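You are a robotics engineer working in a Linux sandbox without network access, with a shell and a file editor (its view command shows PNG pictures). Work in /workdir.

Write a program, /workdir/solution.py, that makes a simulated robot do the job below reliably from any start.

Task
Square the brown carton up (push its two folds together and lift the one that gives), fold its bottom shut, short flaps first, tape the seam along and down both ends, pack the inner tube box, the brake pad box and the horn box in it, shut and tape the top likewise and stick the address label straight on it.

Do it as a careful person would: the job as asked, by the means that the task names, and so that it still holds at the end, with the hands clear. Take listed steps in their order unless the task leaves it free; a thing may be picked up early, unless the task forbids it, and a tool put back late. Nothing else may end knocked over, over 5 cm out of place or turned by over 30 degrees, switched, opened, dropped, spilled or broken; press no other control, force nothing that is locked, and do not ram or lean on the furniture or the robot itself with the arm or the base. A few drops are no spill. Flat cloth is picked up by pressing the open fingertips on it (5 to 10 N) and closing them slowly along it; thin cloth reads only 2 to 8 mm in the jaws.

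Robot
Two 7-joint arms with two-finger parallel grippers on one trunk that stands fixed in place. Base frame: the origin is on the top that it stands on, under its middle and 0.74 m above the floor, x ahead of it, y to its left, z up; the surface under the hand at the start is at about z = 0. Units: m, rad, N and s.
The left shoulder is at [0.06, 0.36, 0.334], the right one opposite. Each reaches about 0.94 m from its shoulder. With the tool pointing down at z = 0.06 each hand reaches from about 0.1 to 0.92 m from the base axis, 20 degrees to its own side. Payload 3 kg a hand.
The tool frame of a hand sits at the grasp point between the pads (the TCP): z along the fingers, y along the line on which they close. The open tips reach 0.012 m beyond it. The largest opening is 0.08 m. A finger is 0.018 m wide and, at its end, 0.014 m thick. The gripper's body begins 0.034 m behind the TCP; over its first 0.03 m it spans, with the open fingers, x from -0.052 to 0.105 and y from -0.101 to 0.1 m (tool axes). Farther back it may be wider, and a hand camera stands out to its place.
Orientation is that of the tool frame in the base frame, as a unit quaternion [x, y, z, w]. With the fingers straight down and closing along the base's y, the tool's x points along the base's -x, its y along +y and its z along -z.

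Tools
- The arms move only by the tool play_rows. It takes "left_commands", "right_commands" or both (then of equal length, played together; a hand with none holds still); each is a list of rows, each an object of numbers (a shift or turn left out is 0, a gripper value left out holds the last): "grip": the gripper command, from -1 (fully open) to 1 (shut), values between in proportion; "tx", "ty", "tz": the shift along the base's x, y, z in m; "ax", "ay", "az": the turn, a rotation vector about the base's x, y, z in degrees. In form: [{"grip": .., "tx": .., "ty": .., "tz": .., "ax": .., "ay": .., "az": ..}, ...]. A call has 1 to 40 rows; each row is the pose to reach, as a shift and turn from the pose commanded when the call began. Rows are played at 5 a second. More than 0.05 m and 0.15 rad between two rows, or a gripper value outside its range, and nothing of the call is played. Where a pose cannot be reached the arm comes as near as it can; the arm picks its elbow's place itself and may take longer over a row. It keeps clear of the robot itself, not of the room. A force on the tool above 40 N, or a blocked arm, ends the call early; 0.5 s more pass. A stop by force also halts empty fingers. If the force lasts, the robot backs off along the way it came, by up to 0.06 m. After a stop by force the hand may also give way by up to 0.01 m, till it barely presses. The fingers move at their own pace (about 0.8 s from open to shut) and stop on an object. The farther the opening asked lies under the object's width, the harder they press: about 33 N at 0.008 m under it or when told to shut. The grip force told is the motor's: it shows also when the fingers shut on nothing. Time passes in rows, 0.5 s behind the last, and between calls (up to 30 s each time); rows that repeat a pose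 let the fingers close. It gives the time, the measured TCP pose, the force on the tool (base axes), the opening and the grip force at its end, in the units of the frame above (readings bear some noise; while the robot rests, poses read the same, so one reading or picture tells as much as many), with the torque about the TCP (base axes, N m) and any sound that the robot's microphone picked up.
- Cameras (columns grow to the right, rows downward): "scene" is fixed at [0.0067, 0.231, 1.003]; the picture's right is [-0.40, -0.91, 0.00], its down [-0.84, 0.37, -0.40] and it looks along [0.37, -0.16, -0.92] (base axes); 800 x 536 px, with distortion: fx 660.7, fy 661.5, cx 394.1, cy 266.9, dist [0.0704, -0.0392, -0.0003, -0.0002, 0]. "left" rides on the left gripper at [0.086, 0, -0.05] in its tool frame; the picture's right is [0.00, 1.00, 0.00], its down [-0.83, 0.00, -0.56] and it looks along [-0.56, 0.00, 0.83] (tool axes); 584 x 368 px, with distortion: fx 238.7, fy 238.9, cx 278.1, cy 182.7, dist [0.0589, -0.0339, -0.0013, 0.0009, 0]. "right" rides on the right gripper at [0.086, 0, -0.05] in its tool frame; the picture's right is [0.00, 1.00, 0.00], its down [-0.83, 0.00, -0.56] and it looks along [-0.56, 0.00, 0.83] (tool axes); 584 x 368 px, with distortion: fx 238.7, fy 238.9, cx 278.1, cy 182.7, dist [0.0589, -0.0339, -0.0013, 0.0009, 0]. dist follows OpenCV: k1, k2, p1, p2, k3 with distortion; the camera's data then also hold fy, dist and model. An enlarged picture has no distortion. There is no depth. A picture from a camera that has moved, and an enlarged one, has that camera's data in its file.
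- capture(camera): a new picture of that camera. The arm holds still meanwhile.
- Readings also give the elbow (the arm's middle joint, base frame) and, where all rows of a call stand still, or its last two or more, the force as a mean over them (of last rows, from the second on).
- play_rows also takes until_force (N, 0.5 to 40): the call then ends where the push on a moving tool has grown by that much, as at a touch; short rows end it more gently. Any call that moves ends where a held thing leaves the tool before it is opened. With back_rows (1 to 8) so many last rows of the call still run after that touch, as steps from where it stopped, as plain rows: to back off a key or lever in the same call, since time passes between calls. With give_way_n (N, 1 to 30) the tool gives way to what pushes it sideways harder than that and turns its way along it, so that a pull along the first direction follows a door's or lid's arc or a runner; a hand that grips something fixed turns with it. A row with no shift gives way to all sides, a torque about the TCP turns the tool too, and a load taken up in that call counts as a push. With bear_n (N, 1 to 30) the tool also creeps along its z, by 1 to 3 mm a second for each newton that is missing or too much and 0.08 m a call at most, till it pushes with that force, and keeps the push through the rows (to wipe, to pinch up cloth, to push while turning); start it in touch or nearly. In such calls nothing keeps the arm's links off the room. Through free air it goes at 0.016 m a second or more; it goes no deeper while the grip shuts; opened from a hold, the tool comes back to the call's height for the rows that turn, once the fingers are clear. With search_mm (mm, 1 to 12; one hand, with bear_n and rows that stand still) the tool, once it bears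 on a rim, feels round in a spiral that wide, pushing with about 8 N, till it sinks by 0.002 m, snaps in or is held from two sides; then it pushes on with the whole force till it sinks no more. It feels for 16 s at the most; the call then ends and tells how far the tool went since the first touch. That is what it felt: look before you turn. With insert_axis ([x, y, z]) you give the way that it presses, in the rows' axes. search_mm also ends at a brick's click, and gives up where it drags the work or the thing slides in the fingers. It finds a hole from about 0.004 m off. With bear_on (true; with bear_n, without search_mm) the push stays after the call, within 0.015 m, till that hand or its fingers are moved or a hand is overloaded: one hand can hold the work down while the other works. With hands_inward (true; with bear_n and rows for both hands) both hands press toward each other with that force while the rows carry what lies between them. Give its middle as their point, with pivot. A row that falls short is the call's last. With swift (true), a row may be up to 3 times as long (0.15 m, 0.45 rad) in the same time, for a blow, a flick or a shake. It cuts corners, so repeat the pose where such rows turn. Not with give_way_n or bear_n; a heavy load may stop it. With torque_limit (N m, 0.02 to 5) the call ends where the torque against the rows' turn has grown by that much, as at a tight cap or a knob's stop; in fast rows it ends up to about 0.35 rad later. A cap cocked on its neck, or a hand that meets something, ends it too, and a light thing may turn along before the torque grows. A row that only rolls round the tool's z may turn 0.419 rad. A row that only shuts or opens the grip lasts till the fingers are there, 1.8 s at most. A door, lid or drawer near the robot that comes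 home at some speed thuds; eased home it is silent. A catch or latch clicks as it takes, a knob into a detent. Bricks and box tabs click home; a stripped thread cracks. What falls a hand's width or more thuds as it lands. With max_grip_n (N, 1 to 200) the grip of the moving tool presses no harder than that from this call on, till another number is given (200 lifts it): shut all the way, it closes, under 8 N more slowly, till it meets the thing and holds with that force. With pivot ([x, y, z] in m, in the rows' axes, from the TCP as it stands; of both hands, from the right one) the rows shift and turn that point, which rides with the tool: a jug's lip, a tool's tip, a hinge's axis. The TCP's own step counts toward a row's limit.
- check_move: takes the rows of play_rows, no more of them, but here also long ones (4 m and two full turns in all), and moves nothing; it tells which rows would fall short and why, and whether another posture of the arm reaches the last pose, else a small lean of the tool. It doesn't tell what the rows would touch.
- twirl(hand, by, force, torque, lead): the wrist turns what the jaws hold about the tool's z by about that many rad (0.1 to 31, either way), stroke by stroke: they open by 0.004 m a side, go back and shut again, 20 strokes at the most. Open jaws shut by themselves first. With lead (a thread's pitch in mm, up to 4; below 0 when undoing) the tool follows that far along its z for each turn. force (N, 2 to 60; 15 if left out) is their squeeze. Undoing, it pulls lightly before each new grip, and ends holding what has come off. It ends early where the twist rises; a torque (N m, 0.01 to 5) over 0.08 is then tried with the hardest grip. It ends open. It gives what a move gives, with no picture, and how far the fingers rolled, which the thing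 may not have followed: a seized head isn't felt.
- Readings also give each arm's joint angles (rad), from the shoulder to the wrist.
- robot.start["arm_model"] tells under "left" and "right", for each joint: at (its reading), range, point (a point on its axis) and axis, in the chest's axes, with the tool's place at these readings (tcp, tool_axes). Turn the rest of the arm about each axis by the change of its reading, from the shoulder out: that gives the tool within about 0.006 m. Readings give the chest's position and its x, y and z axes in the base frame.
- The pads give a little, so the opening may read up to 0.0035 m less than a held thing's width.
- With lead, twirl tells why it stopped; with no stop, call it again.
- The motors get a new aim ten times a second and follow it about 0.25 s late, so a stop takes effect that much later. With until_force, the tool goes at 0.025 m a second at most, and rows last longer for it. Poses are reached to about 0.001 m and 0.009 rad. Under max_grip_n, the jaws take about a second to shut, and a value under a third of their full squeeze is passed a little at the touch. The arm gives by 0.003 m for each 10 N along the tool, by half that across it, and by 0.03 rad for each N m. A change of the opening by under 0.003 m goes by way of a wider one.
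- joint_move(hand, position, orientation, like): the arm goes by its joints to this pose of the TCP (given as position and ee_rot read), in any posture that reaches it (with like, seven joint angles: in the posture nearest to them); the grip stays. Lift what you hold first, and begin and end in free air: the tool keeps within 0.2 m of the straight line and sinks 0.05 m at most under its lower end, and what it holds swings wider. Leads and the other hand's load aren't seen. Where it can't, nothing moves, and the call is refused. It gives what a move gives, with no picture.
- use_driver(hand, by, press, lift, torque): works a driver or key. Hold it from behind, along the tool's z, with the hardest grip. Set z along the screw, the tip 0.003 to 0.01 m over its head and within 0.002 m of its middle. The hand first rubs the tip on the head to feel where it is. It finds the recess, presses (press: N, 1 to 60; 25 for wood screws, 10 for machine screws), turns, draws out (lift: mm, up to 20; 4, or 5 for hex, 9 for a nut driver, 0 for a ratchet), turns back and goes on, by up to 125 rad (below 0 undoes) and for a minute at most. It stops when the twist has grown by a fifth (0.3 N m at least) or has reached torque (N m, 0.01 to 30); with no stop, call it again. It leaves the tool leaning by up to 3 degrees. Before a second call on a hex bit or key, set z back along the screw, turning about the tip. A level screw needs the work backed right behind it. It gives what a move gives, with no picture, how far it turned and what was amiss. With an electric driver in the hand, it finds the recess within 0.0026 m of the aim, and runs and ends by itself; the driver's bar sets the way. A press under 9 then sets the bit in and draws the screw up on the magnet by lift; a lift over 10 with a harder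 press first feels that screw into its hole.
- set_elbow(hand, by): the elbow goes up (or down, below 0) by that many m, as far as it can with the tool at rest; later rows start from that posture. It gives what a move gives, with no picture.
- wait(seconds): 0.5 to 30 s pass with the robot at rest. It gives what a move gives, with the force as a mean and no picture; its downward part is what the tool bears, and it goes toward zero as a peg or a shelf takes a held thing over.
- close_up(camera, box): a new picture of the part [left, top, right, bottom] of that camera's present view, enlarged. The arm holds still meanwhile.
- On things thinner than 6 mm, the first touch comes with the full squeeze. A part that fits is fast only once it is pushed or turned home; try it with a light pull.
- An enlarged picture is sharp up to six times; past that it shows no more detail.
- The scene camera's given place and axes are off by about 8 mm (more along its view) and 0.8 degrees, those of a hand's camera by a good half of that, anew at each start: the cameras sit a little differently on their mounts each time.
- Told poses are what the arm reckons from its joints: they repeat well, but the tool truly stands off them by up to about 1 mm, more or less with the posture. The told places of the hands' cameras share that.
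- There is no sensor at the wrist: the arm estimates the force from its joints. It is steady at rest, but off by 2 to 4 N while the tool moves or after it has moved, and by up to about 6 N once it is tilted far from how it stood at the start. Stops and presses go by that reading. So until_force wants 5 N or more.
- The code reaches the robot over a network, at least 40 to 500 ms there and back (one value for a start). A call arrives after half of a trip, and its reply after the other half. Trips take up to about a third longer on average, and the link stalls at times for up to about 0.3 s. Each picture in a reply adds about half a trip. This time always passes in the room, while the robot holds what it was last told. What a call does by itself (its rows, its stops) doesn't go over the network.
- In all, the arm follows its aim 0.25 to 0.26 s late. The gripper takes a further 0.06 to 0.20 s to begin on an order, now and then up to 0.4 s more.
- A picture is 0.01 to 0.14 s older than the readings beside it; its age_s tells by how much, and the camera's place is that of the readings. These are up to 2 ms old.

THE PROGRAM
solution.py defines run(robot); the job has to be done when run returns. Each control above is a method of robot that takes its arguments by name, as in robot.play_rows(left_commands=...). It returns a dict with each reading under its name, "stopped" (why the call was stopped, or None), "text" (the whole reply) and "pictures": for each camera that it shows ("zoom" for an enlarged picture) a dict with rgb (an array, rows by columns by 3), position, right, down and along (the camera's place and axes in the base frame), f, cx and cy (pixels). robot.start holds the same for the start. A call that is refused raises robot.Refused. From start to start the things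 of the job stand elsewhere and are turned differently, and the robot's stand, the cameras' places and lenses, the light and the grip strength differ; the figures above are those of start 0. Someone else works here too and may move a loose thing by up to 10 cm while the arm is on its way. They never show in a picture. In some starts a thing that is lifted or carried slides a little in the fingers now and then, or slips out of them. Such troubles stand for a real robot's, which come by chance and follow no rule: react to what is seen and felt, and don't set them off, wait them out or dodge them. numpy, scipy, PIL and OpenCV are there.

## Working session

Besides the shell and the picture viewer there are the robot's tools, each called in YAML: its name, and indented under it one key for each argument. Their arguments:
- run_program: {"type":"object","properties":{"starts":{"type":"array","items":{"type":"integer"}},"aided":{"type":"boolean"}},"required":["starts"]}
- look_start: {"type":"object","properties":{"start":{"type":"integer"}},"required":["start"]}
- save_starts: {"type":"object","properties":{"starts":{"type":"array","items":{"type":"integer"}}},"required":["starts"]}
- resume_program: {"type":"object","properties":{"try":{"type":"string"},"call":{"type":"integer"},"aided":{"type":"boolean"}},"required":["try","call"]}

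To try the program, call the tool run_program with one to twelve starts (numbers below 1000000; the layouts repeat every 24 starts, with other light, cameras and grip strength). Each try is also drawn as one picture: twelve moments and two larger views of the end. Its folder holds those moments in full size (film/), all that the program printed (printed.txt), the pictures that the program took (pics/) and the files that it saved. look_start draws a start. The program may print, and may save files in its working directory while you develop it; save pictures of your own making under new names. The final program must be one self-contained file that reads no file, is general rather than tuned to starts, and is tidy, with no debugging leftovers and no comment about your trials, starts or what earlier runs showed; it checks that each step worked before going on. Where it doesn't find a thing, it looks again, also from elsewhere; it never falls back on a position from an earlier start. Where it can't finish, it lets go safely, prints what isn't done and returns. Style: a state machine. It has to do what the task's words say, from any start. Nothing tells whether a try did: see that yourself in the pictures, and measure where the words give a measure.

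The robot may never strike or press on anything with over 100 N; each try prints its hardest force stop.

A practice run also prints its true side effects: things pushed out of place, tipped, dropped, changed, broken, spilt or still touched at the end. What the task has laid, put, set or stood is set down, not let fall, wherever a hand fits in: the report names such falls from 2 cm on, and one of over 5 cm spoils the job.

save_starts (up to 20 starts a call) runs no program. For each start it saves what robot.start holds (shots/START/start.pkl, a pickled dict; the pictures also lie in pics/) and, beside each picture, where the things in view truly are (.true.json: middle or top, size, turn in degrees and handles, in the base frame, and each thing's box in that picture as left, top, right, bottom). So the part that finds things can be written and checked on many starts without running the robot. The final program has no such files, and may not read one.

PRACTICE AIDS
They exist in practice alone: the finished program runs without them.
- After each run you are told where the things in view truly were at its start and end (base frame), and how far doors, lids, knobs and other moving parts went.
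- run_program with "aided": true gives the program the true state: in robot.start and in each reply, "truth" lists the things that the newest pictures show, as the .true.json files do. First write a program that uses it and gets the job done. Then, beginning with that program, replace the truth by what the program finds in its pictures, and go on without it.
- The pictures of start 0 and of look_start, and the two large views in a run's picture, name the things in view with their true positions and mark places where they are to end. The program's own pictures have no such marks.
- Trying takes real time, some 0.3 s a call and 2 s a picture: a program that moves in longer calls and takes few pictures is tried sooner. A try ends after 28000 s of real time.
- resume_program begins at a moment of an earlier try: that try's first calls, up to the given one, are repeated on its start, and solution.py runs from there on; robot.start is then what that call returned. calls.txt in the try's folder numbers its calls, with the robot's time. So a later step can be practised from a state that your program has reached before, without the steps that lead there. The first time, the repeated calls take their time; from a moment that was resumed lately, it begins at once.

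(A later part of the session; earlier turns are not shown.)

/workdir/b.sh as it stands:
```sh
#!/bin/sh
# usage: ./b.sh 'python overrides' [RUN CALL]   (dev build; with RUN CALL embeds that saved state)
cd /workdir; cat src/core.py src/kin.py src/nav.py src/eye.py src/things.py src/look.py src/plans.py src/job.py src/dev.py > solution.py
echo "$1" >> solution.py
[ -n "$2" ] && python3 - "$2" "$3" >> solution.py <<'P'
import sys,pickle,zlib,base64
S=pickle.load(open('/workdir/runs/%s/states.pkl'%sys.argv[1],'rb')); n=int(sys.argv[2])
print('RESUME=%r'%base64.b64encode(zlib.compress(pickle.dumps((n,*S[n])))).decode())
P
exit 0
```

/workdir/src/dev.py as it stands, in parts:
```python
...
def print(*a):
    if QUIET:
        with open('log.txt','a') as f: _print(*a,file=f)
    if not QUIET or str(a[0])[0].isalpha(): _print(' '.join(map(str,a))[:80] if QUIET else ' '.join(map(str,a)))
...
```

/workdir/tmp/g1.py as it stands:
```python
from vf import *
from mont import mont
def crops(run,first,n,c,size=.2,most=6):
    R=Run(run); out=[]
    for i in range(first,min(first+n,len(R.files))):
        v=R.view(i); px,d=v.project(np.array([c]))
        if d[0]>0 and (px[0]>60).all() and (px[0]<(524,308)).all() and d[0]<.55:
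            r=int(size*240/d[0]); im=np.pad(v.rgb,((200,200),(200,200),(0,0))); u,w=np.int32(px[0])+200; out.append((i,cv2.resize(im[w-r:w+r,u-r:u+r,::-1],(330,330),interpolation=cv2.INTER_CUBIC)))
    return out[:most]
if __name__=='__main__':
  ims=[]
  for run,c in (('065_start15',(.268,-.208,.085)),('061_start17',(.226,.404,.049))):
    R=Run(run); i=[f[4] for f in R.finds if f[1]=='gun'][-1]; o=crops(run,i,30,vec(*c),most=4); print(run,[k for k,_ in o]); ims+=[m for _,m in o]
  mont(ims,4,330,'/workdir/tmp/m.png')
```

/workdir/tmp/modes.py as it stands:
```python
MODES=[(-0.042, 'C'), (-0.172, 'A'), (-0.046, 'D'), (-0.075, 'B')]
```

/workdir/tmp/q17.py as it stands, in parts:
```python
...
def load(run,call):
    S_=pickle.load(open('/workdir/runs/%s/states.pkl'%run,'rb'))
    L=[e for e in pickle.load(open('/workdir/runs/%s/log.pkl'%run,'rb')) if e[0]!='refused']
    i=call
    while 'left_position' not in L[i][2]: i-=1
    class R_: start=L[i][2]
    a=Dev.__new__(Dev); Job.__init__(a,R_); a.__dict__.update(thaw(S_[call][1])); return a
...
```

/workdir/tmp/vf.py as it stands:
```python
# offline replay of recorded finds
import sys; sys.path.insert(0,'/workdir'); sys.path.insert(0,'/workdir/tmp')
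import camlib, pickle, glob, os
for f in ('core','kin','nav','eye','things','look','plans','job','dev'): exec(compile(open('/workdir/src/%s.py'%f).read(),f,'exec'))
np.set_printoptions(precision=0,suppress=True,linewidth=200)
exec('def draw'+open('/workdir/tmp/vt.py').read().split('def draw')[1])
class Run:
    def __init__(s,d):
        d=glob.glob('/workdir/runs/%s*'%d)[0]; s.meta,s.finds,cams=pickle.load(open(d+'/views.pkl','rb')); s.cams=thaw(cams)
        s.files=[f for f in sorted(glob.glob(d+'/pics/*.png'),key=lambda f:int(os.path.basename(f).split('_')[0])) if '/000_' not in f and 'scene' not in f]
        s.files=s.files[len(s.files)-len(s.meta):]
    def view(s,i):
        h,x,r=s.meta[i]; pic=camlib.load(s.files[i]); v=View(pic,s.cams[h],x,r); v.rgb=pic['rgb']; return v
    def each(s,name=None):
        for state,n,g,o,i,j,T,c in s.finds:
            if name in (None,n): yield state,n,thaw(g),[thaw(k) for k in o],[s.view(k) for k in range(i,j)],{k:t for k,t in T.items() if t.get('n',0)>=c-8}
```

```bash
cd /workdir; cat src/look.py; cat src/dev.py
```

```text
# The views of the whole table: the hand, the point looked at, the side that the camera stands on and its tilt.
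SURVEY = [("right", (0.33, -0.38), 180, -5), ("right", (0.28, -0.2), 0, 27), ("right", (0.32, -0.05), -90, 25),
          ("right", (0.34, -0.05), 180, 15), ("left", (0.33, 0.45), 180, -5), ("left", (0.28, 0.3), 0, 27),
          ("left", (0.32, 0.1), 90, 25), ("left", (0.34, 0.05), 180, 15)]
SECOND_SURVEY = [("right", (0.35, -0.5), 90, 20), ("right", (0.25, -0.15), -45, 30), ("right", (0.25, 0.15), -30, 25),
                 ("left", (0.3, 0.58), -90, 15), ("left", (0.15, 0.35), 30, 35), ("left", (0.42, 0.3), 90, 20)]
# How each thing is searched for at first: its model, the region's middle and reach, and the turns that it may have.
SEARCH = {"carton": (Carton(0 * Z, LYING, FLAT), ((0.3, 0), (0.2, 0.35)), range(-45, 46, 5)),
          "gun": (Gun(), ((0.47, -0.35), (0.25, 0.35)), range(-90, 91, 5)),
          "leaflet": (LEAFLET.placed(0 * Z, LYING), ((0.61, 0), (0.09, 0.3)), range(-20, 21, 4)),
          "label": (LABEL.placed(LABEL.p, LYING), ((0.42, 0.33), (0.18, 0.3)), range(-50, 51, 5)),
          **{name: (model, ((0.27, 0.25), (0.3, 0.5)), range(0, 180, 10)) for name, model in BOXES.items()}}
WHOLE_TABLE = (0.33, 0), (0.38, 0.8)
FOUND = 0.4


def apart(one, two):
    return np.linalg.norm(one.p - two.p) + 0.08 * np.linalg.norm(rotvec(one.R @ two.R.T))


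def judge(views, guess):
    found = fit(views, [guess])[0]
    found.match *= found.borne_out(views)
    return found


def settle_flaps(views, carton):
    """The carton with each upper flap at the angle that the views bear out, however far from the expected one."""
    for step in np.eye(8)[4:]:
        options = [carton.varied(step * (angle - step[4:] @ carton.flaps[carton.end])) for angle in range(-90, 91, 15)]
        best = max(options, key=lambda option: cover(views, option))
        if cover(views, best) > cover(views, carton) + 12:
            carton = max(fit(views, [best])[0], carton, key=lambda c: c.match - 0.02 * (c is carton))
    return carton.folded(short=90, long=90) if carton.pair("long").min() > 75 else carton


class Looker(Mover):
    """Arms that find the things with their hand cameras and keep track of them."""

    def __init__(self, robot):
        super().__init__(robot)
        self.cameras = {h: Camera() for h in HANDS}
        self.things, self.doubted, self.views = {}, {}, []
        self.ends = [0.0, 0.0]

    @property
    def carton(self):
        return self.things["carton"]

    def note(self, name, thing):
        self.things[name] = thing
        self.blocks.update(thing.blocks(name))

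    def forget(self, name):
        """The thing no longer stands in the way."""
        for key in self.things[name].blocks(name):
            self.blocks.pop(key, None)

    def picture(self, hand):
        self.wait(0.5)
        hiding = [POLE]
        for h in HANDS:
            centres, radii, link = balls(h, self.joints(h), self.load[h])
            hiding.append(np.column_stack([centres, 1.1 * radii])[(link < 5) | (link == 7) | (h != hand)])
            pose, half = self.pose(h), self.width(h) / 2
            hiding.append([(*(pose.p + pose.R @ vec(0, side * (half + y), z)), radius) for side in (1, -1)
                           for y, z, radius in ((0.007, 0.002, 0.02), (0.016, -0.016, 0.02), (0.024, -0.032, 0.023))])
        hiding = np.concatenate(hiding)
        return View(self.robot.capture(camera=hand)["pictures"][hand], self.cameras[hand], hiding[:, :3], hiding[:, 3])

    def handle_width(self, hand):
        """How wide the held gun's handle looks right under the camera; it grows as the gun's head sinks."""
        view, pose = self.picture(hand), self.pose(hand)
        grid = np.stack(np.meshgrid(np.arange(-0.081, -0.053, 0.002), np.arange(-0.05, 0.05, 1e-4), 0.013), -1)
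        pixels = view.project(pose.p + grid[:, :, 0] @ GRIP.R @ pose.R.T)[0]
        red, dark = (view.read(view.colour(name), pixels) > 0.5 for name in ("red", "dark"))
        handle = red | dark & dark[500]
        return 1e-4 * np.median(handle[500:].cumprod(0).sum(0) + handle[499::-1].cumprod(0).sum(0))

    def view(self, hand, target, side, tilt, distance, high=8):
        """A picture of target, as a list; it is empty if the hand can get to no place near that side."""
        options = [{hand: [view_pose(target, heading(side + d), k * tilt, far * distance, high)]}
                   for k, far in ((1, 1), (0.5, 1.2)) for d in (0, 20, -20, 45, -45, 75, -75)]
        room, plan, tracks = self.choose(options, tries=len(options))
        if room < 0.01:
            return []
        self.enter(plan, tracks)
        return [self.picture(hand)]

    def tour(self, stops):
        return [view for hand, xy, side, tilt in stops if hand not in self.busy
                for view in self.view(hand, vec(*xy, 0), side, tilt, 0.45, 0)]

    def seek(self, views, name, thing, reach, turns):
        """The thing's best place in the views, within reach of where it is given."""
        rival = {"brake pad box": "gun", "gun": "brake pad box", "label": "leaflet"}.get(name)
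        avoid = self.things[rival].blocks(rival).values() if rival in self.things else ()
        return search(views, thing, reach, turns, avoid)

    def seek_in(self, region, views, name, model):
        middle, reach = region
        return self.seek(views, name, model.placed((*middle, model.p[2]), model.R), reach, SEARCH[name][2])

    def survey_table(self):
        """Find all the things, and learn the cameras' colours and mounts from the same pictures."""
        views, self.things = [], {}
        for stops in (SURVEY, SECOND_SURVEY):
            views += self.tour(stops)
            for camera in self.cameras.values():
                learn_table([view for view in views if view.camera is camera])
            for name, (model, region, _) in SEARCH.items():
                self.things[name] = self.seek_in(region, views, name, model)
            found = fit(views, list(self.things.values()), list(self.cameras.values()), (12, 8, 8, 5, 5, 3, 2, 2))
            missing = [name for name, thing in zip(SEARCH, found) if thing.match < (0.2 if name == "leaflet" else FOUND)]
            if not missing:
                self.blocks = {}
                for name, thing in zip(SEARCH, found):
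                    self.note(name, thing)
                return self.measure_table(views)
        raise Trouble("not found: " + ", ".join(missing))

    def views_of(self, name, hands):
        thing = self.things[name]
        target, distance = (thing.p + 0.03 * Z, 0.38) if name == "carton" else (thing.block().p, 0.3)
        stops = [(h, side * np.sign(SHOULDER[h][1])) for side in (60, -20, -100, 150) for h in hands]
        stops += [(h, side) for side in (0, 90, -90) for h in HANDS if h not in hands and h not in self.busy]
        views = (view for hand, side in stops for view in self.view(hand, target, side, 28, distance))
        return list(itertools.islice(views, 2))

    def find(self, name, hands=HANDS, others=()):
        """Look at a thing where it should be, or may be like one of the others; failing that, all over the table."""
        guesses, views = (self.things[name], *others), self.views_of(name, hands)
        turns = range(0, 180, 10) if name in BOXES else range(-40, 41, 5)
        fits = [judge(views, guess) for guess in guesses]
        if views and max(found.match for found in fits) < 0.85:
            fits += [judge(views, self.seek(views, name, guess, (0.11, 0.11), turns)) for guess in guesses]
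        best = max(fits, key=lambda found: found.match - 0.04 * (found is not fits[0]))
        region = SEARCH[name][1] if name == "label" else WHOLE_TABLE
        for stops in (SURVEY, SECOND_SURVEY):
            if best.match < FOUND:
                views += self.tour(stops)
                fits = [judge(views, self.seek_in(region, views, name, guess)) for guess in guesses]
                best = max(fits, key=lambda found: found.match)
        if best.match < FOUND:
            raise Trouble("the %s is not to be seen" % name)
        if name == "carton" and best.standing:
            best = settle_flaps(views, best)
        self.note(name, best)
        self.views = views
        return best

    def taped(self, hand):
        """Whether tape, which is warmer in colour than card, covers this hand's half of the seam and the end below it."""
        carton, end = self.carton, -np.sign(SHOULDER[hand][1])
        seam = [carton.top(end * along) for along in np.linspace(0, 0.11, 8)]
        wall = [carton.top(end * HALF[0], 0, -down) for down in np.linspace(0.012, 0.032, 5)]
        for tilt in (45, 30):
            views = self.view(hand, carton.top(0.06 * end), -90 * end, tilt, 0.32)
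            warmth = [share(views, "warmth", np.array(seam + wall) + across * carton.across)[0]
                      for across in (-0.055, 0.055, -0.004, 0.004)]
            covered = np.minimum(*warmth[2:]) > np.mean(warmth[:2], 0) + 0.08
            if views and min(covered[:8].mean(), covered[8:].mean()) > 0.7:
                return True
        return False

    def in_carton(self, name):
        """Whether the last views show this box's colour inside the carton."""
        carton = self.carton
        inside = np.array([carton.top(along, across, -0.055) for along in np.arange(-0.1, 0.101, 0.005)
                           for across in np.arange(-0.07, 0.071, 0.005)])
        return max(share([view], BOXES[name].colour, inside)[0].sum() for view in self.views) > 10

    def find_stuck(self, guess):
        """The label on the carton's top."""
        views = self.views_of("carton", HANDS)
        label = fit(views, [search(views, guess, (0.05, 0.05), range(-30, 31, 3))])[0]
        if label.match < FOUND:
            raise Trouble("the label is not on the carton")
        return label

    def confirm(self, name, hands):
        """Make sure, from where these hands are now, that nobody has moved the thing.

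        A doubt is dropped if the thing, looked for anew because of it, was found in the same place.
        """
        thing, views = self.things[name], [self.picture(hand) for hand in hands]
        now = fit(views, [thing], spans=(24, 12, 8, 5, 3))[0]
        inner = np.array([thing.at(*part.mean(0) + 0.6 * (corner - part.mean(0))) for part in thing.parts for corner in part])
        filled, count = share(views, thing.edge, inner)
        moved = apart(now, thing) > 0.008 if now.match > FOUND else (filled * count).sum() < 0.6 * count.sum()
        if moved and (name not in self.doubted or apart(thing, self.doubted[name]) > 0.006):
            self.doubted[name] = thing
            raise Trouble("the %s seems to have moved" % name)

    def measure_table(self, views):
        """Find the table's two ends: where, beyond the outermost things, its colour ends."""
        ys = np.concatenate([thing.corners()[:, 1] for thing in self.things.values()])
        for k, (first, step) in enumerate(((ys.min(), -0.01), (ys.max(), 0.01))):
            outward = first + step * np.arange(40)
            taken, count = share(views, "not table", np.stack(np.meshgrid(np.arange(0.15, 0.5, 0.01), outward, 0), -1)[:, :, 0])
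            bare = ((taken < 0.3) & (count > 0)).mean(1)
            self.ends[k] = outward[np.cumsum(bare - 0.45).argmax()]

    def on_table(self, points):
        return self.ends[0] + 0.035 < points[:, 1].min() and points[:, 1].max() < self.ends[1] - 0.025


# ---- development only ----
import sys, pickle as _pk, traceback as _tb, base64 as _b64, zlib as _zl, time as _time, os as _os
np.set_printoptions(precision=0, suppress=True, linewidth=200)
RESUME=None; STOP=None; LOUD=(); QUIET=False
_print=print
def print(*a):
    if QUIET:
        with open('log.txt','a') as f: _print(*a,file=f)
    if not QUIET or str(a[0])[0].isalpha(): _print(' '.join(map(str,a))[:80] if QUIET else ' '.join(map(str,a)))
class Logged:
    def __init__(s,robot):
        s._r=robot; s.start=robot.start; s.Refused=robot.Refused; s.dry=getattr(type(robot),'dry_',False); s.n=0
        s.log=[('start',{},{k:v for k,v in robot.start.items() if k!='pictures'})]; s.T={t['name']:t for t in robot.start.get('truth',[])}
    def __getattr__(s,n):
        def call(**k):
            try: r=getattr(s._r,n)(**k)
            except s.Refused as e:
                ('no way there' in str(e) or print('  REFUSED',n,k.get('hand',''),str(e)[:70])); s.log.append(('refused',k,{})); raise
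            s.n+=1; s.log.append((n,k,{q:v for q,v in r.items() if q!='pictures'}))
            for t in r.get('truth',[]): s.T[t['name']]=dict(t,n=s.n)
            return r
        return call
def fit_carton(T):
    T={n[13:]:t for n,t in T.items() if n.startswith('brown carton')}
    al=[T[n]['now'] if n!='back wall' else 180-T[n]['now'] for n in ('left wall','right wall','back wall') if n in T]
    al=rad(np.mean(al)) if al else rad(88); d=vec(math.cos(al),0,math.sin(al)); o=vec(-d[2],0,d[0])
    W={'front':vec(0,0,0),'left':vec(-.115,0,.002)+.08*d+.002*o,'right':vec(.115,0,.002)+.08*d-.002*o,'back':vec(0,0,.004)+.16*d}
    A,B=[],[]; F=np.full((2,4),np.nan)
    for w,p in W.items():
        n='' if w=='front' else w+' wall'
        if n in T: A.append(p); B.append(T[n]['centre'])
        for e,s in (('top',1),('bottom',-1)):
            n='%s %s flap'%(w,e)
            if n in T: A.append(p+Y*s*(.051 if w in ('front','back') else .047)); B.append(T[n]['pivot']); F[int(s>0),('right','back','left','front').index(w)]=T[n]['now']
    A,B=np.array(A),np.array(B)
    if len(A)<3 or np.linalg.matrix_rank(A-A.mean(0),1e-3)<2: return None
    R=Rot.align_vectors(B-B.mean(0),A-A.mean(0))[0].as_matrix()
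    return B.mean(0)-R@A.mean(0)+R@(vec(0,0,.002)+.08*d),R,math.degrees(al),F
def why(a,total,index,plan,tracks,touching=(),instead=None,**k):
    blocks={n:b for n,b in {**a.blocks,**(instead or {})}.items() if b is not None}
    s='#%d %.0f'%(index,1e3*total)
    if total>=.0149: return s
    s+=(' apart %.0f arms %.0f'%(1e3*hands_apart(plan),1e3*arms_apart(tracks['left'],tracks['right'],a.load).min()) if len(plan)>1 else '')
    for hand,Q in tracks.items():
        room=clearances(hand,Q,blocks,None if len(plan)>1 or 'shared' in k else a.others(hand) if other(hand) in a.busy else balls(other(hand),PARKED,FINGER_BALLS)[:2],a.load[hand])
        n=min(room,key=lambda n:room[n].min()); hr=hand_room(dense(plan)[hand],blocks,touching); h=min(hr,key=hr.get)
        s+=' |%s %s %.0f@%d/%d'%(hand[0],n,1e3*room[n].min(),room[n].argmin(),len(Q))+(' %s %.0f'%(h[5:],1e3*hr[h]) if hr[h]<.006 else '')
    return s
TRUE={'gun':'red tape gun','label':'address label','stuck label':'address label','leaflet':'carton leaflet'}
VIEWS=[]; FINDS=[]; _vi=View.__init__
def _vrec(s,picture,camera,centres,radii):
    _vi(s,picture,camera,centres,radii); VIEWS.append((camera,np.float32(centres),np.float32(radii)))
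View.__init__=_vrec
class Dev(Job):
    line=''; state=''
    def say(s,t): s.line+=' '+t
    def flush(s):
        if s.line: print(s.line)
        s.line=''
    def choose(s,options,*a,**k):
        r=Job.choose(s,options,*a,**k)
        if sys._getframe(1).f_code.co_name=='approach': s.say('['+(why(s,r[0],options.index(r[1]),*r[1:],**k) if r[1] else 'no plan')+']')
        return r
    def playable(s,*a):
        r=Job.playable(s,*a); r or s.say('UNPLAYABLE '+str(s.robot.log[-1][2].get('text'))[:160]); return r
    def release(s,hand,grip):
        s.say('put%s'%(s.aim[hand].p[:2]*100)); Job.release(s,hand,grip)
    def grasp(s,hand,name,*k):
        s.say(hand[0]+'-'+name[:4]); Job.grasp(s,hand,name,*k); s.robot.dry or s.say('w%.1f'%(1e3*s.width(hand)))
    def cdesc(s,c):
        t='(%.0f,%.0f,%.0f a%.0f m%.2f)'%(*c.p[:2]*1e3,math.degrees(c.yaw)+90,c.corner,c.match)
        f=fit_carton({n:t for n,t in s.robot.T.items() if t.get('n',0)>=s.robot.n-8}) if not s.robot.dry else None
        if f:
            t+=' err(%.1f,%.1f,%.1f,%.1f a%.0f)'%(*(c.p-f[0])*1e3,math.degrees(rotvec(c.R@f[1].T)[2]),c.corner-f[2])
            if abs(c.R[2,1])>.5: t+=' fl%s/%s'%(c.flaps[c.end],f[3][c.end])
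        elif abs(c.R[2,1])>.5 and not s.robot.dry: t+=' fl%s'%c.flaps[c.end]
        return ' '.join(t.replace('.]',']').replace('. ',' ').split())
    def find(s,name,hands=HANDS,others=()):
        if s.robot.dry: s.views_of(name,hands); return s.things[name]
        i=len(VIEWS); rec=[s.state,name,freeze(s.things[name]),[freeze(o) for o in others],i]; FINDS.append(rec)
        try: t=Job.find(s,name,hands,others)
        finally: rec+=[len(VIEWS),dict(s.robot.T),s.robot.n]
        q=s.robot.T.get(TRUE.get(name,name))
        if name=='carton': s.say(s.cdesc(t))
        elif q: s.say('%s err(%.1f,%.1f,%.0f) m%.2f'%(name[:5],*1e3*(((t.at(-.1415,.0505,0) if name=='gun' else t.p)-q['centre'])@t.R)[:2],(math.degrees(t.yaw)-q['yaw']+90)%180-90,t.match))
        else: s.say('%s m%.2f'%(name[:5],t.match))
        return t
    def handle_width(s,hand):
        if s.robot.dry: return .0215
        w=Job.handle_width(s,hand)
        q=s.robot.T['red tape gun']; p=s.pose(hand); G=p.R@GRIP.R.T; o=p.p-G@GRIP.p; c=(q['centre']-o)@G; h=(q['handles'][0]-o)@G
        s.say('hw%.1f(x%.1f z%.1f a%.1f)'%(1e3*w,1e3*(c[0]+.1415),500*(c[2]+h[2]),math.degrees((h[2]-c[2])/.093))); return w
    def start_tape(s,grip,give):
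        if not s.robot.dry: return Job.start_tape(s,grip,give)
        legs=tape_legs(s.carton,grip); s.go(right=sum([legs[k] for k in ('come','stick','climb','round','press','start')],[]),step=.008)
    def taped(s,hand): return s.robot.dry or Job.taped(s,hand)
    def in_carton(s,name): return s.robot.dry or Job.in_carton(s,name)
    def find_stuck(s,guess):
        if s.robot.dry: return guess
        t=Job.find_stuck(s,guess); q=s.robot.T['address label']; c=s.carton
        s.say('stuck m%.2f err%s true(%.0f,%.0f,%.0f y%.0f t%s)'%(t.match,1e3*(t.p-q['centre']),*1e3*(q['centre']-c.top())@np.array([c.along,c.across,Z]).T,q['yaw']-math.degrees(c.yaw),q.get('tilt'))); return t
    def picture(s,hand): return None if s.robot.dry else Job.picture(s,hand)
    def confirm(s,name,hands):
        if not s.robot.dry: Job.confirm(s,name,hands)
    def survey_table(s):
        if not s.robot.dry: Job.survey_table(s); return s.say('ends%s'%(100*np.array(s.ends)))
        s.tour(SURVEY); s.blocks={}; T=s.robot.T
        for n,(m,*_) in SEARCH.items():
            q=T[TRUE.get(n,'brown carton' if n=='carton' else n)]; R=turn(Z,rad(q['yaw'])); p=vec(*q['centre'][:2],m.p[2])+R@{'carton':vec(.08,0,0),'gun':vec(.1415,-.0505,0)}.get(n,0*X); s.note(n,m.placed(p,R))
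        e=max(s.things['leaflet'].p[1]+.58,max(s.things[n].p[1] for n in [*BOXES,'label'])+.08); s.ends=[e-1.2,e]
    def go(s,**how):
        if s.robot.dry: s.robot._r.job=s
        try: Job.go(s,**how)
        finally:
            if s.state in LOUD and not s.robot.dry:
                t=' '.join('%s%s'%(h[0],s.force(h)) for h in HANDS if h in how); f=fit_carton({t['name']:t for t in s.reply.get('truth',[])})
                if f: t+=' c%s %.0f a%.0f %s'%(f[0]*1e3,math.degrees(math.atan2(f[1][1,0],f[1][0,0]))+90,f[2],f[3][int(f[1][2,1]>0)] if abs(f[1][2,1])>.5 else '')
                s.say('\n    '+' '.join(t.replace('.]',']').replace('. ',' ').split())+' '+str(s.reply.get('heard',''))[:20])
    def step(s,state):
        s.flush(); s.state=state; s.line='%d %s:'%(s.robot.n+s.base,state)
        if state==STOP: s.flush(); return 'done'
        if not s.robot.dry:
            keep={k:v for k,v in s.__dict__.items() if k in ('things','blocks','load','busy','held','holding','ends','stuck','gun_home','to_pack','handle_seen','cameras','aim','bare_map')}
            s.saved[s.robot.n+s.base]=(state,freeze(keep))
        try: return Job.step(s,state)
        except Exception as e: s.last=str(e); raise
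        finally: s.flush()
    def recover(s):
        if s.robot.dry or ONCE and 'have moved' not in s.last and 'slipped' not in s.last and 'left the tool' not in s.last: raise RuntimeError('no recovery')
        Job.recover(s)
ONCE=False
def freeze(o):
    if isinstance(o,dict): return {k:freeze(v) for k,v in o.items()}
    if isinstance(o,(Thing,Block,Pose,Camera)): return ('@',type(o).__name__,freeze(o.__dict__))
    return copy.deepcopy(o)
def thaw(o):
    if isinstance(o,dict): return {k:thaw(v) for k,v in o.items()}
    if isinstance(o,tuple) and len(o)==3 and isinstance(o[0],str) and o[0]=='@':
        n=globals()[o[1]].__new__(globals()[o[1]]); n.__dict__.update(thaw(o[2]))
        if o[1]=='Carton': n.standing=abs(n.R[2,1])>.5
        if o[1]=='Thing' and n.colour=='red': n=Gun().placed(n.p,n.R)
        return n
    return o
def run(robot):
    if 'truth' not in robot.start: return Job(robot).run()
    L=Logged(robot); a=Dev(L); a.saved={}; a.base=0; state='survey'
    if RESUME:
        a.base,state,keep=_pk.loads(_zl.decompress(_b64.b64decode(RESUME))); a.__dict__.update(thaw(keep)); a.sync()
    try: a.run(state)
    except Exception as e:
        a.flush(); f=_tb.extract_tb(e.__traceback__); print('CRASH',repr(e),[(x.name,x.lineno) for x in f[-4:]] if 'no recovery' not in str(e) else '')
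    finally:
        a.flush(); QUIET and _print('END',a.state,L.n,a.reply.get('clock'))
        if not L.dry: _pk.dump(L.log,open('log.pkl','wb')); _pk.dump(a.saved,open('states.pkl','wb')); _pk.dump(([([h for h in HANDS if a.cameras[h] is c][0],x,r) for c,x,r in VIEWS],FINDS,freeze(a.cameras)),open('views.pkl','wb'))
```

```bash
cd /workdir; python3 - <<'P'
import json,glob
for s in range(24):
    fs=glob.glob('shots/%d/pics/*scene.true.json'%s)
    if not fs: continue
    T=json.load(open(fs[0]))
    T=T if isinstance(T,list) else T.get('things',T)
    for t in T:
        if 'leaflet' in str(t.get('name','')): print(s,t.get('centre') or t.get('top'))
P
```

```text
0 [0.626, -0.042, 0.133]
1 [0.601, -0.149, 0.133]
2 [0.636, -0.092, 0.133]
3 [0.609, -0.172, 0.133]
4 [0.637, -0.193, 0.133]
5 [0.575, -0.06, 0.133]
6 [0.636, -0.12, 0.133]
7 [0.625, -0.106, 0.133]
8 [0.631, -0.044, 0.133]
9 [0.593, -0.046, 0.133]
10 [0.602, 0.119, 0.133]
11 [0.585, 0.028, 0.133]
12 [0.634, -0.075, 0.133]
13 [0.632, -0.068, 0.133]
14 [0.634, 0.029, 0.133]
15 [0.624, -0.065, 0.133]
16 [0.626, -0.063, 0.133]
17 [0.629, 0.132, 0.133]
18 [0.623, 0.045, 0.133]
19 [0.618, -0.082, 0.133]
20 [0.596, 0.135, 0.133]
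21 [0.625, -0.071, 0.133]
22 [0.641, -0.062, 0.133]
23 [0.601, 0.129, 0.133]
```

```bash
cd /workdir; echo "MODES=[(-0.042, 'C'), (-0.172, 'A'), (0.028, 'D'), (-0.075, 'B')]" > tmp/modes.py; ./b.sh 'ONCE=True'; cat dev/g1.py tmp/modes.py >> solution.py; python3 -c "import solution"
```

```text
(no output)
```

run_program:
  starts: [0,3,11,12]
  aided: true

```text
start 0: the program ran to its end; ended at 393 s after 244 calls; force stops 0; side effects: none; picture: runs/066_start0/film.png
truly, at the start (base frame, m): brown carton middle [0.3, 0.043, 0.002], turned -80.0 degrees; inner tube box middle [0.253, 0.3, 0.025], turned 164.0 degrees; brown carton inside top [0.256, 0.035, 0.084], turned -80.0 degrees; brake pad box middle [0.31, 0.409, 0.015], turned 62.0 degrees; horn box middle [0.419, 0.382, 0.023], turned -165.0 degrees; address label middle [0.425, 0.265, 0.075], turned -91.0 degrees; carton leaflet middle [0.626, -0.042, 0.133], turned -92.0 degrees; brown carton back top flap middle [0.418, -0.098, 0.011], turned to 0.0 degrees (shut 90.0, open 0.0); brown carton front top flap middle [0.39, 0.059, 0.002], turned to 0.0 degrees (shut 90.0, open 0.0); brown carton left top flap middle [0.38, 0.093, 0.008], turned to 0.0 degrees (shut 90.0, open 0.0); label feeder middle [0.451, 0.265, 0.038], turned -91.0 degrees; brown carton back wall middle [0.329, -0.114, 0.011], turned to 178.0 degrees (shut 90.0, open 0.0); brown carton left wall middle [0.294, 0.078, 0.008], turned to 2.0 degrees (shut 90.0, open 0.0)
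truly, at the end (base frame, m): brown carton middle [0.3, 0.043, 0.002], turned -80.0 degrees; inner tube box middle [0.253, 0.3, 0.025], turned 164.0 degrees; brown carton inside top [0.256, 0.035, 0.084], turned -80.0 degrees; horn box middle [0.419, 0.382, 0.023], turned -165.0 degrees; address label middle [0.425, 0.265, 0.075], turned -91.0 degrees; red tape gun middle [0.357, -0.37, 0.077], turned -11.0 degrees; brown carton back bottom flap middle [0.239, -0.13, 0.011], turned to 0.0 degrees (shut 90.0, open 0.0); brown carton back wall middle [0.329, -0.114, 0.011], turned to 178.0 degrees (shut 90.0, open 0.0); brown carton right top flap middle [0.421, -0.134, 0.005], turned to -0.0 degrees (shut 90.0, open 0.0); brown carton back top flap middle [0.418, -0.098, 0.011], turned to 0.0 degrees (shut 90.0, open 0.0); brown carton front bottom flap middle [0.21, 0.027, 0.002], turned to 0.0 degrees (shut 90.0, open 0.0); carton leaflet middle [0.626, -0.042, 0.133], turned -92.0 degrees; brown carton front top flap middle [0.39, 0.059, 0.002], turned to 0.0 degrees (shut 90.0, open 0.0)
truly, parts that move: brown carton back top flap turns from 90 (shut) to 0 (open) degrees: 0 at the start, 0 to 0 on the way, 0 at the end; brown carton front top flap turns from 90 (shut) to 0 (open) degrees: 0 at the start, 0 to 0 on the way, 0 at the end; brown carton left top flap turns from 90 (shut) to 0 (open) degrees: 0 at the start, 0 to 0 on the way, 0 at the end; brown carton back wall turns from 90 (shut) to 0 (open) degrees: 178 at the start, 178 to 178 on the way, 178 at the end; brown carton left wall turns from 90 (shut) to 0 (open) degrees: 2 at the start, 2 to 2 on the way, 2 at the end; brown carton right wall turns from 90 (shut) to 0 (open) degrees: 2 at the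 start, 2 to 2 on the way, 2 at the end; brown carton right top flap turns from 90 (shut) to 0 (open) degrees: -0 at the start, -0 to -0 on the way, -0 at the end; brown carton back bottom flap turns from 90 (shut) to 0 (open) degrees: 0 at the start, 0 to 0 on the way, 0 at the end
0 survey: ends[-64.  56.]
31 make_room: mode C gun err(-1.1,-1.9,0) m0.91 [#0 17] r-gun w21.8 hw20.7(x1.5 z-0.1 a0.1) hw20.7(x1.3 z-0.0 a-0.1) put[ 33. -38.] gun err(2.3,-4.3,-1) m0.71 true[ 361. -369.   77.] y-4.0 t90 est r-80/23
 [#0 12 |r joints 33@2/9]
make_room: the gun seems to have moved
 (315,-36,10 a2 m0.95) err(0.7,-0.6,0.4,-0.1 a-0) true[ 361. -369.   77.] y-4.0 t90 est r-80/23
90 make_room: mode C gun err(1.3,-4.8,-0) m0.79 true[ 361. -369.   77.] y-4.0 t90 est r-80/24
 [#0 18] r-gun w22.0 hw22.4(x-0.6 z2.0 a3.9) hw22.3(x0.2 z1.5 a4.4) put[ 33. -38.] gun err(2.7,-4.3,-1) m0.69 true[ 357. -373.   77.] y-5.0 t90 est r-80/23
 true[ 357. -373.   77.] y-5.0 t90 est r-80/23
 [#0 12 |r pole 31@3/9]
make_room: the gun seems to have moved
 (315,-36,10 a2 m0.96) err(0.4,-0.5,0.1,-0.1 a-0) true[ 357. -373.   77.] y-5.0 t90 est r-80/23
 true[ 357. -373.   77.] y-5.0 t90 est r-80/23
145 make_room: mode C gun err(1.6,-4.9,-1) m0.77 true[ 357. -373.   77.] y-5.0 t90 est r-80/24
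 true[ 357. -373.   77.] y-5.0 t90 est r-80/24
 [#0 18] r-gun w21.8 hw23.7(x0.1 z3.4 a5.3) hw23.7(x0.2 z3.0 a4.7) put[ 33. -38.] gun err(2.0,-4.0,-0) m0.74 true[ 359. -374.   77.] y-7.0 t90 est r-80/23
 true[ 359. -374.   77.] y-7.0 t90 est r-80/23
 true[ 359. -374.   77.] y-7.0 t90 est r-80/23
 [#0 12 |r joints 32@2/9]
make_room: the gun seems to have moved
 (315,-36,10 a2 m0.95) err(0.5,-0.6,0.1,-0.1 a-0) true[ 359. -374.   77.] y-7.0 t90 est r-80/23
 true[ 359. -374.   77.] y-7.0 t90 est r-80/23
 true[ 359. -374.   77.] y-7.0 t90 est r-80/23
201 make_room: mode C gun err(1.1,-4.6,-0) m0.75 true[ 359. -374.   77.] y-7.0 t90 est r-80/24
 true[ 359. -374.   77.] y-7.0 t90 est r-80/24
 true[ 359. -374.   77.] y-7.0 t90 est r-80/24
 [#0 18] r-gun w22.0 hw23.0(x-0.5 z1.6 a5.3) hw23.2(x0.2 z1.6 a5.3) put[ 33. -38.] gun err(2.8,-4.2,-1) m0.74 true[ 357. -374.   77.] y-7.0 t90 est r-80/23
 true[ 357. -374.   77.] y-7.0 t90 est r-80/23
 true[ 357. -374.   77.] y-7.0 t90 est r-80/23
 true[ 357. -374.   77.] y-7.0 t90 est r-80/23
 [#0 12 |r joints 31@2/9] r-gun
make_room: the fingers missed the gun
CRASH RuntimeError('no recovery')

start 3: the program ran to its end; ended at 239 s after 126 calls; force stops 0; side effects: none; picture: runs/066_start3/film.png
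truly, at the start (base frame, m): brown carton middle [0.301, 0.057, 0.002], turned -88.0 degrees; inner tube box middle [0.275, 0.291, 0.025], turned 77.0 degrees; brown carton inside top [0.256, 0.055, 0.084], turned -88.0 degrees; brake pad box middle [0.27, 0.434, 0.015], turned 58.0 degrees; horn box middle [0.419, 0.413, 0.023], turned -41.0 degrees; address label middle [0.463, 0.234, 0.075], turned -89.0 degrees; carton leaflet middle [0.609, -0.172, 0.133], turned -89.0 degrees; brown carton front top flap middle [0.392, 0.06, 0.002], turned to 0.0 degrees (shut 90.0, open 0.0); brown carton back top flap middle [0.398, -0.099, 0.011], turned to 0.0 degrees (shut 90.0, open 0.0); brown carton left top flap middle [0.387, 0.095, 0.008], turned to 0.0 degrees (shut 90.0, open 0.0); label feeder middle [0.489, 0.235, 0.038], turned -89.0 degrees; brown carton back wall middle [0.307, -0.103, 0.011], turned to 178.0 degrees (shut 90.0, open 0.0); brown carton left wall middle [0.299, 0.092, 0.008], turned to 2.0 degrees (shut 90.0, open 0.0)
truly, at the end (base frame, m): inner tube box middle [0.275, 0.291, 0.025], turned 77.0 degrees; brown carton inside top [0.256, 0.055, 0.084], turned -88.0 degrees; brake pad box middle [0.27, 0.434, 0.015], turned 58.0 degrees; horn box middle [0.419, 0.413, 0.023], turned -41.0 degrees; address label middle [0.463, 0.234, 0.075], turned -89.0 degrees; red tape gun middle [0.482, -0.435, 0.029], turned 130.0 degrees; carton leaflet middle [0.609, -0.172, 0.133], turned -89.0 degrees; brown carton right top flap middle [0.395, -0.135, 0.005], turned to -0.0 degrees (shut 90.0, open 0.0)
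truly, parts that move: brown carton front top flap turns from 90 (shut) to 0 (open) degrees: 0 at the start, 0 to 0 on the way, 0 at the end; brown carton back top flap turns from 90 (shut) to 0 (open) degrees: 0 at the start, 0 to 0 on the way, 0 at the end; brown carton left top flap turns from 90 (shut) to 0 (open) degrees: 0 at the start, 0 to 0 on the way, 0 at the end; brown carton back wall turns from 90 (shut) to 0 (open) degrees: 178 at the start, 178 to 178 on the way, 178 at the end; brown carton left wall turns from 90 (shut) to 0 (open) degrees: 2 at the start, 2 to 2 on the way, 2 at the end; brown carton right top flap turns from 90 (shut) to 0 (open) degrees: -0 at the start, -0 to -0 on the way, -0 at the end; brown carton right wall turns from 90 (shut) to 0 (open) degrees: 2 at the start, 2 to 2 on the way, 2 at the end; brown carton right bottom flap turns from 90 (shut) to 0 (open) degrees: -0 at the start, -0 to -0 on the way, -0 at the end
0 survey: ends[-63.  55.]
31 make_room: mode A gun err(-2.0,-0.8,0) m0.86 [#0 11 |r joints 11@3/9] r-gun w22.0 hw20.2(x1.9 z-0.0 a-0.0) hw20.2(x3.0 z-0.3 a0.1) put[ 32. -36.] gun err(2.5,-0.1,1) m0.55 true[ 487. -436.   46.] y-41.0 t90 est r90/-6
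 [#12 12 |r joints 49@0/9] r-gun w33.9 put[ 51. -51.] gun err(-4.7,1.8,-0) m0.84 true[ 482. -435.   29.] y130.0 t0 est r0/0
 gun err(-4.2,1.7,-0) m0.84 true[ 482. -435.   29.] y130.0 t0 est r0/0
 [no plan]
make_room: it is out of reach
CRASH RuntimeError('no recovery')

start 11: the program ran to its end; ended at 67 s after 38 calls; force stops 0; side effects: none; picture: runs/066_start11/film.png
truly, at the start (base frame, m): brown carton middle [0.221, 0.217, 0.002], turned -106.0 degrees; inner tube box middle [0.224, 0.443, 0.025], turned -64.0 degrees; brown carton inside top [0.178, 0.229, 0.084], turned -106.0 degrees; brake pad box middle [0.403, 0.58, 0.015], turned -33.0 degrees; horn box middle [0.352, 0.445, 0.023], turned 123.0 degrees; address label middle [0.489, 0.432, 0.075], turned -89.0 degrees; carton leaflet middle [0.585, 0.028, 0.133], turned -101.0 degrees; label feeder middle [0.515, 0.432, 0.038], turned -89.0 degrees; brown carton front top flap middle [0.309, 0.192, 0.002], turned to 0.0 degrees (shut 90.0, open 0.0); brown carton left top flap middle [0.315, 0.227, 0.008], turned to 0.0 degrees (shut 90.0, open 0.0); brown carton back top flap middle [0.266, 0.038, 0.011], turned to 0.0 degrees (shut 90.0, open 0.0); brown carton right top flap middle [0.252, 0.005, 0.005], turned to -0.0 degrees (shut 90.0, open 0.0); brown carton left wall middle [0.231, 0.251, 0.008], turned to 2.0 degrees (shut 90.0, open 0.0); brown carton back wall middle [0.178, 0.063, 0.011], turned to 178.0 degrees (shut 90.0, open 0.0)
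truly, at the end (base frame, m): inner tube box middle [0.224, 0.443, 0.025], turned -64.0 degrees; brown carton inside top [0.178, 0.229, 0.084], turned -106.0 degrees; brake pad box middle [0.403, 0.58, 0.015], turned -33.0 degrees; horn box middle [0.352, 0.445, 0.023], turned 123.0 degrees; address label middle [0.489, 0.432, 0.075], turned -89.0 degrees; red tape gun middle [0.246, -0.181, 0.029], turned -17.0 degrees; brown carton right top flap middle [0.252, 0.005, 0.005], turned to -0.0 degrees (shut 90.0, open 0.0); brown carton back top flap middle [0.266, 0.038, 0.011], turned to 0.0 degrees (shut 90.0, open 0.0); brown carton right wall middle [0.168, 0.029, 0.005], turned to 2.0 degrees (shut 90.0, open 0.0); brown carton back wall middle [0.178, 0.063, 0.011], turned to 178.0 degrees (shut 90.0, open 0.0); brown carton right bottom flap middle [0.084, 0.053, 0.005], turned to -0.0 degrees (shut 90.0, open 0.0); brown carton back bottom flap middle [0.09, 0.088, 0.011], turned to 0.0 degrees (shut 90.0, open 0.0); label feeder middle [0.515, 0.432, 0.038], turned -89.0 degrees; carton leaflet middle [0.585, 0.028, 0.133], turned -101.0 degrees; brown carton front top flap middle [0.309, 0.192, 0.002], turned to 0.0 degrees (shut 90.0, open 0.0); brown carton left top flap middle [0.315, 0.227, 0.008], turned to 0.0 degrees (shut 90.0, open 0.0)
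truly, parts that move: brown carton front top flap turns from 90 (shut) to 0 (open) degrees: 0 at the start, 0 to 0 on the way, 0 at the end; brown carton left top flap turns from 90 (shut) to 0 (open) degrees: 0 at the start, 0 to 0 on the way, 0 at the end; brown carton back top flap turns from 90 (shut) to 0 (open) degrees: 0 at the start, 0 to 0 on the way, 0 at the end; brown carton right top flap turns from 90 (shut) to 0 (open) degrees: -0 at the start, -0 to -0 on the way, -0 at the end; brown carton left wall turns from 90 (shut) to 0 (open) degrees: 2 at the start, 2 to 2 on the way, 2 at the end; brown carton back wall turns from 90 (shut) to 0 (open) degrees: 178 at the start, 178 to 178 on the way, 178 at the end; brown carton right wall turns from 90 (shut) to 0 (open) degrees: 2 at the start, 2 to 2 on the way, 2 at the end; brown carton right bottom flap turns from 90 (shut) to 0 (open) degrees: -0 at the start, -0 to -0 on the way, -0 at the end
0 survey: ends[-43.  76.]
30 make_room: mode D gun err(-1.8,-1.6,-0) m0.88 [no plan]
make_room: it is out of reach
CRASH RuntimeError('no recovery')

start 12: the program ran to its end; ended at 483 s after 256 calls; force stops 0; side effects: none; picture: runs/066_start12/film.png
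truly, at the start (base frame, m): brown carton middle [0.371, 0.019, 0.002], turned -94.0 degrees; inner tube box middle [0.284, 0.276, 0.025], turned 4.0 degrees; brown carton inside top [0.327, 0.022, 0.084], turned -94.0 degrees; brake pad box middle [0.227, 0.378, 0.015], turned -121.0 degrees; horn box middle [0.392, 0.42, 0.023], turned -157.0 degrees; address label middle [0.499, 0.243, 0.075], turned -87.0 degrees; carton leaflet middle [0.634, -0.075, 0.133], turned -89.0 degrees; brown carton front top flap middle [0.462, 0.014, 0.002], turned to 0.0 degrees (shut 90.0, open 0.0); brown carton left top flap middle [0.461, 0.049, 0.008], turned to 0.0 degrees (shut 90.0, open 0.0); brown carton back top flap middle [0.452, -0.146, 0.011], turned to 0.0 degrees (shut 90.0, open 0.0); brown carton left wall middle [0.373, 0.054, 0.008], turned to 2.0 degrees (shut 90.0, open 0.0); brown carton back wall middle [0.361, -0.14, 0.011], turned to 178.0 degrees (shut 90.0, open 0.0); label feeder middle [0.525, 0.244, 0.038], turned -87.0 degrees; brown carton left bottom flap middle [0.286, 0.06, 0.008], turned to 0.0 degrees (shut 90.0, open 0.0); brown carton front bottom flap middle [0.28, 0.025, 0.002], turned to 0.0 degrees (shut 90.0, open 0.0); brown carton back bottom flap middle [0.27, -0.134, 0.011], turned to 0.0 degrees (shut 90.0, open 0.0)
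truly, at the end (base frame, m): inner tube box middle [0.284, 0.276, 0.025], turned 4.0 degrees; brown carton inside top [0.327, 0.022, 0.084], turned -94.0 degrees; brake pad box middle [0.227, 0.378, 0.015], turned -121.0 degrees; horn box middle [0.392, 0.42, 0.023], turned -157.0 degrees; address label middle [0.499, 0.243, 0.075], turned -87.0 degrees; red tape gun middle [0.338, -0.401, 0.029], turned 27.0 degrees; brown carton right wall middle [0.359, -0.175, 0.005], turned to 2.0 degrees (shut 90.0, open 0.0); brown carton right bottom flap middle [0.272, -0.17, 0.005], turned to -0.0 degrees (shut 90.0, open 0.0); brown carton right top flap middle [0.446, -0.181, 0.005], turned to -0.0 degrees (shut 90.0, open 0.0); brown carton back wall middle [0.361, -0.14, 0.011], turned to 178.0 degrees (shut 90.0, open 0.0); brown carton back bottom flap middle [0.27, -0.134, 0.011], turned to 0.0 degrees (shut 90.0, open 0.0); brown carton back top flap middle [0.452, -0.146, 0.011], turned to 0.0 degrees (shut 90.0, open 0.0)
truly, parts that move: brown carton front top flap turns from 90 (shut) to 0 (open) degrees: 0 at the start, 0 to 0 on the way, 0 at the end; brown carton left top flap turns from 90 (shut) to 0 (open) degrees: 0 at the start, 0 to 0 on the way, 0 at the end; brown carton back top flap turns from 90 (shut) to 0 (open) degrees: 0 at the start, 0 to 0 on the way, 0 at the end; brown carton left wall turns from 90 (shut) to 0 (open) degrees: 2 at the start, 2 to 2 on the way, 2 at the end; brown carton back wall turns from 90 (shut) to 0 (open) degrees: 178 at the start, 178 to 178 on the way, 178 at the end; brown carton left bottom flap turns from 90 (shut) to 0 (open) degrees: 0 at the start, 0 to 0 on the way, 0 at the end; brown carton front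 bottom flap turns from 90 (shut) to 0 (open) degrees: 0 at the start, 0 to 0 on the way, 0 at the end; brown carton back bottom flap turns from 90 (shut) to 0 (open) degrees: 0 at the start, 0 to 0 on the way, 0 at the end
0 survey: ends[-64.  56.]
30 make_room: mode B gun err(-2.0,-0.7,-1) m0.88 [#0 18] r-gun w21.9 hw21.3(x2.9 z0.2 a0.1) hw21.3(x2.1 z0.3 a0.4)
make_room: stopped in row 1 (right hand): the held thing left the tool; the commanded pose is now the measured one
make_room: the gun seems to have moved
 (368,-62,-5 a2 m0.84) err(1.7,-1.8,1.3,-1.0 a-0) gun err(-0.7,-21.3,32) m0.59 [#0 12 |r self 34@8/9] (368,-62,-5 a2 m0.82) err(2.0,-1.4,1.8,-1.0 a-0) gun err(-1.7,-0.7,-0) m0.88
113 make_room: mode B gun err(-1.7,-0.3,-0) m0.90 [#0 18] r-gun w21.9 hw21.3(x1.8 z0.4 a-0.2) hw21.2(x1.0 z0.0 a0.1) put[ 35. -38.] gun err(-0.2,-0.8,-1) m0.79 true[ 360. -379.   87.] y-1.0 t90 est r-88/48
 [#0 12 |r joints 56@2/9]
make_room: the gun seems to have moved
 (368,-62,-4 a2 m0.89) err(2.2,-1.9,1.8,-0.9 a-0) true[ 360. -379.   87.] y-1.0 t90 est r-88/48
164 make_room: mode B gun err(-0.3,-0.5,-1) m0.79 true[ 360. -379.   87.] y-1.0 t90 est r-88/48
 [#0 5 |r table 16@0/9 at carton 2] r-gun w21.9 hw21.5(x0.7 z2.0 a-0.3) hw21.4(x0.8 z1.7 a0.1) put[ 35. -38.] gun err(-0.1,-0.7,-1) m0.79 true[ 359. -377.   87.] y-1.0 t90 est r-88/48
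 true[ 359. -377.   87.] y-1.0 t90 est r-88/48
 [#0 12 |r joints 56@2/9] r-gun w34.6 put[ 34. -41.] gun err(-0.2,-0.3,-0) m0.86 true[ 383. -426.   29.] y-5.0 t0 est r0/0
 true[ 383. -426.   29.] y-5.0 t0 est r0/0
 gun err(-1.2,-0.4,-0) m0.90 true[ 383. -426.   29.] y-5.0 t0 est r0/0
 true[ 383. -426.   29.] y-5.0 t0 est r0/0
 [#0 18] r-gun w22.0 hw21.3(x1.7 z0.2 a0.2) hw21.3(x2.4 z0.1 a0.6) put[ 31. -43.] gun err(-0.9,-1.3,-0) m0.83 true[ 338. -401.   29.] y27.0 t0 est r0/0
 true[ 338. -401.   29.] y27.0 t0 est r0/0
```

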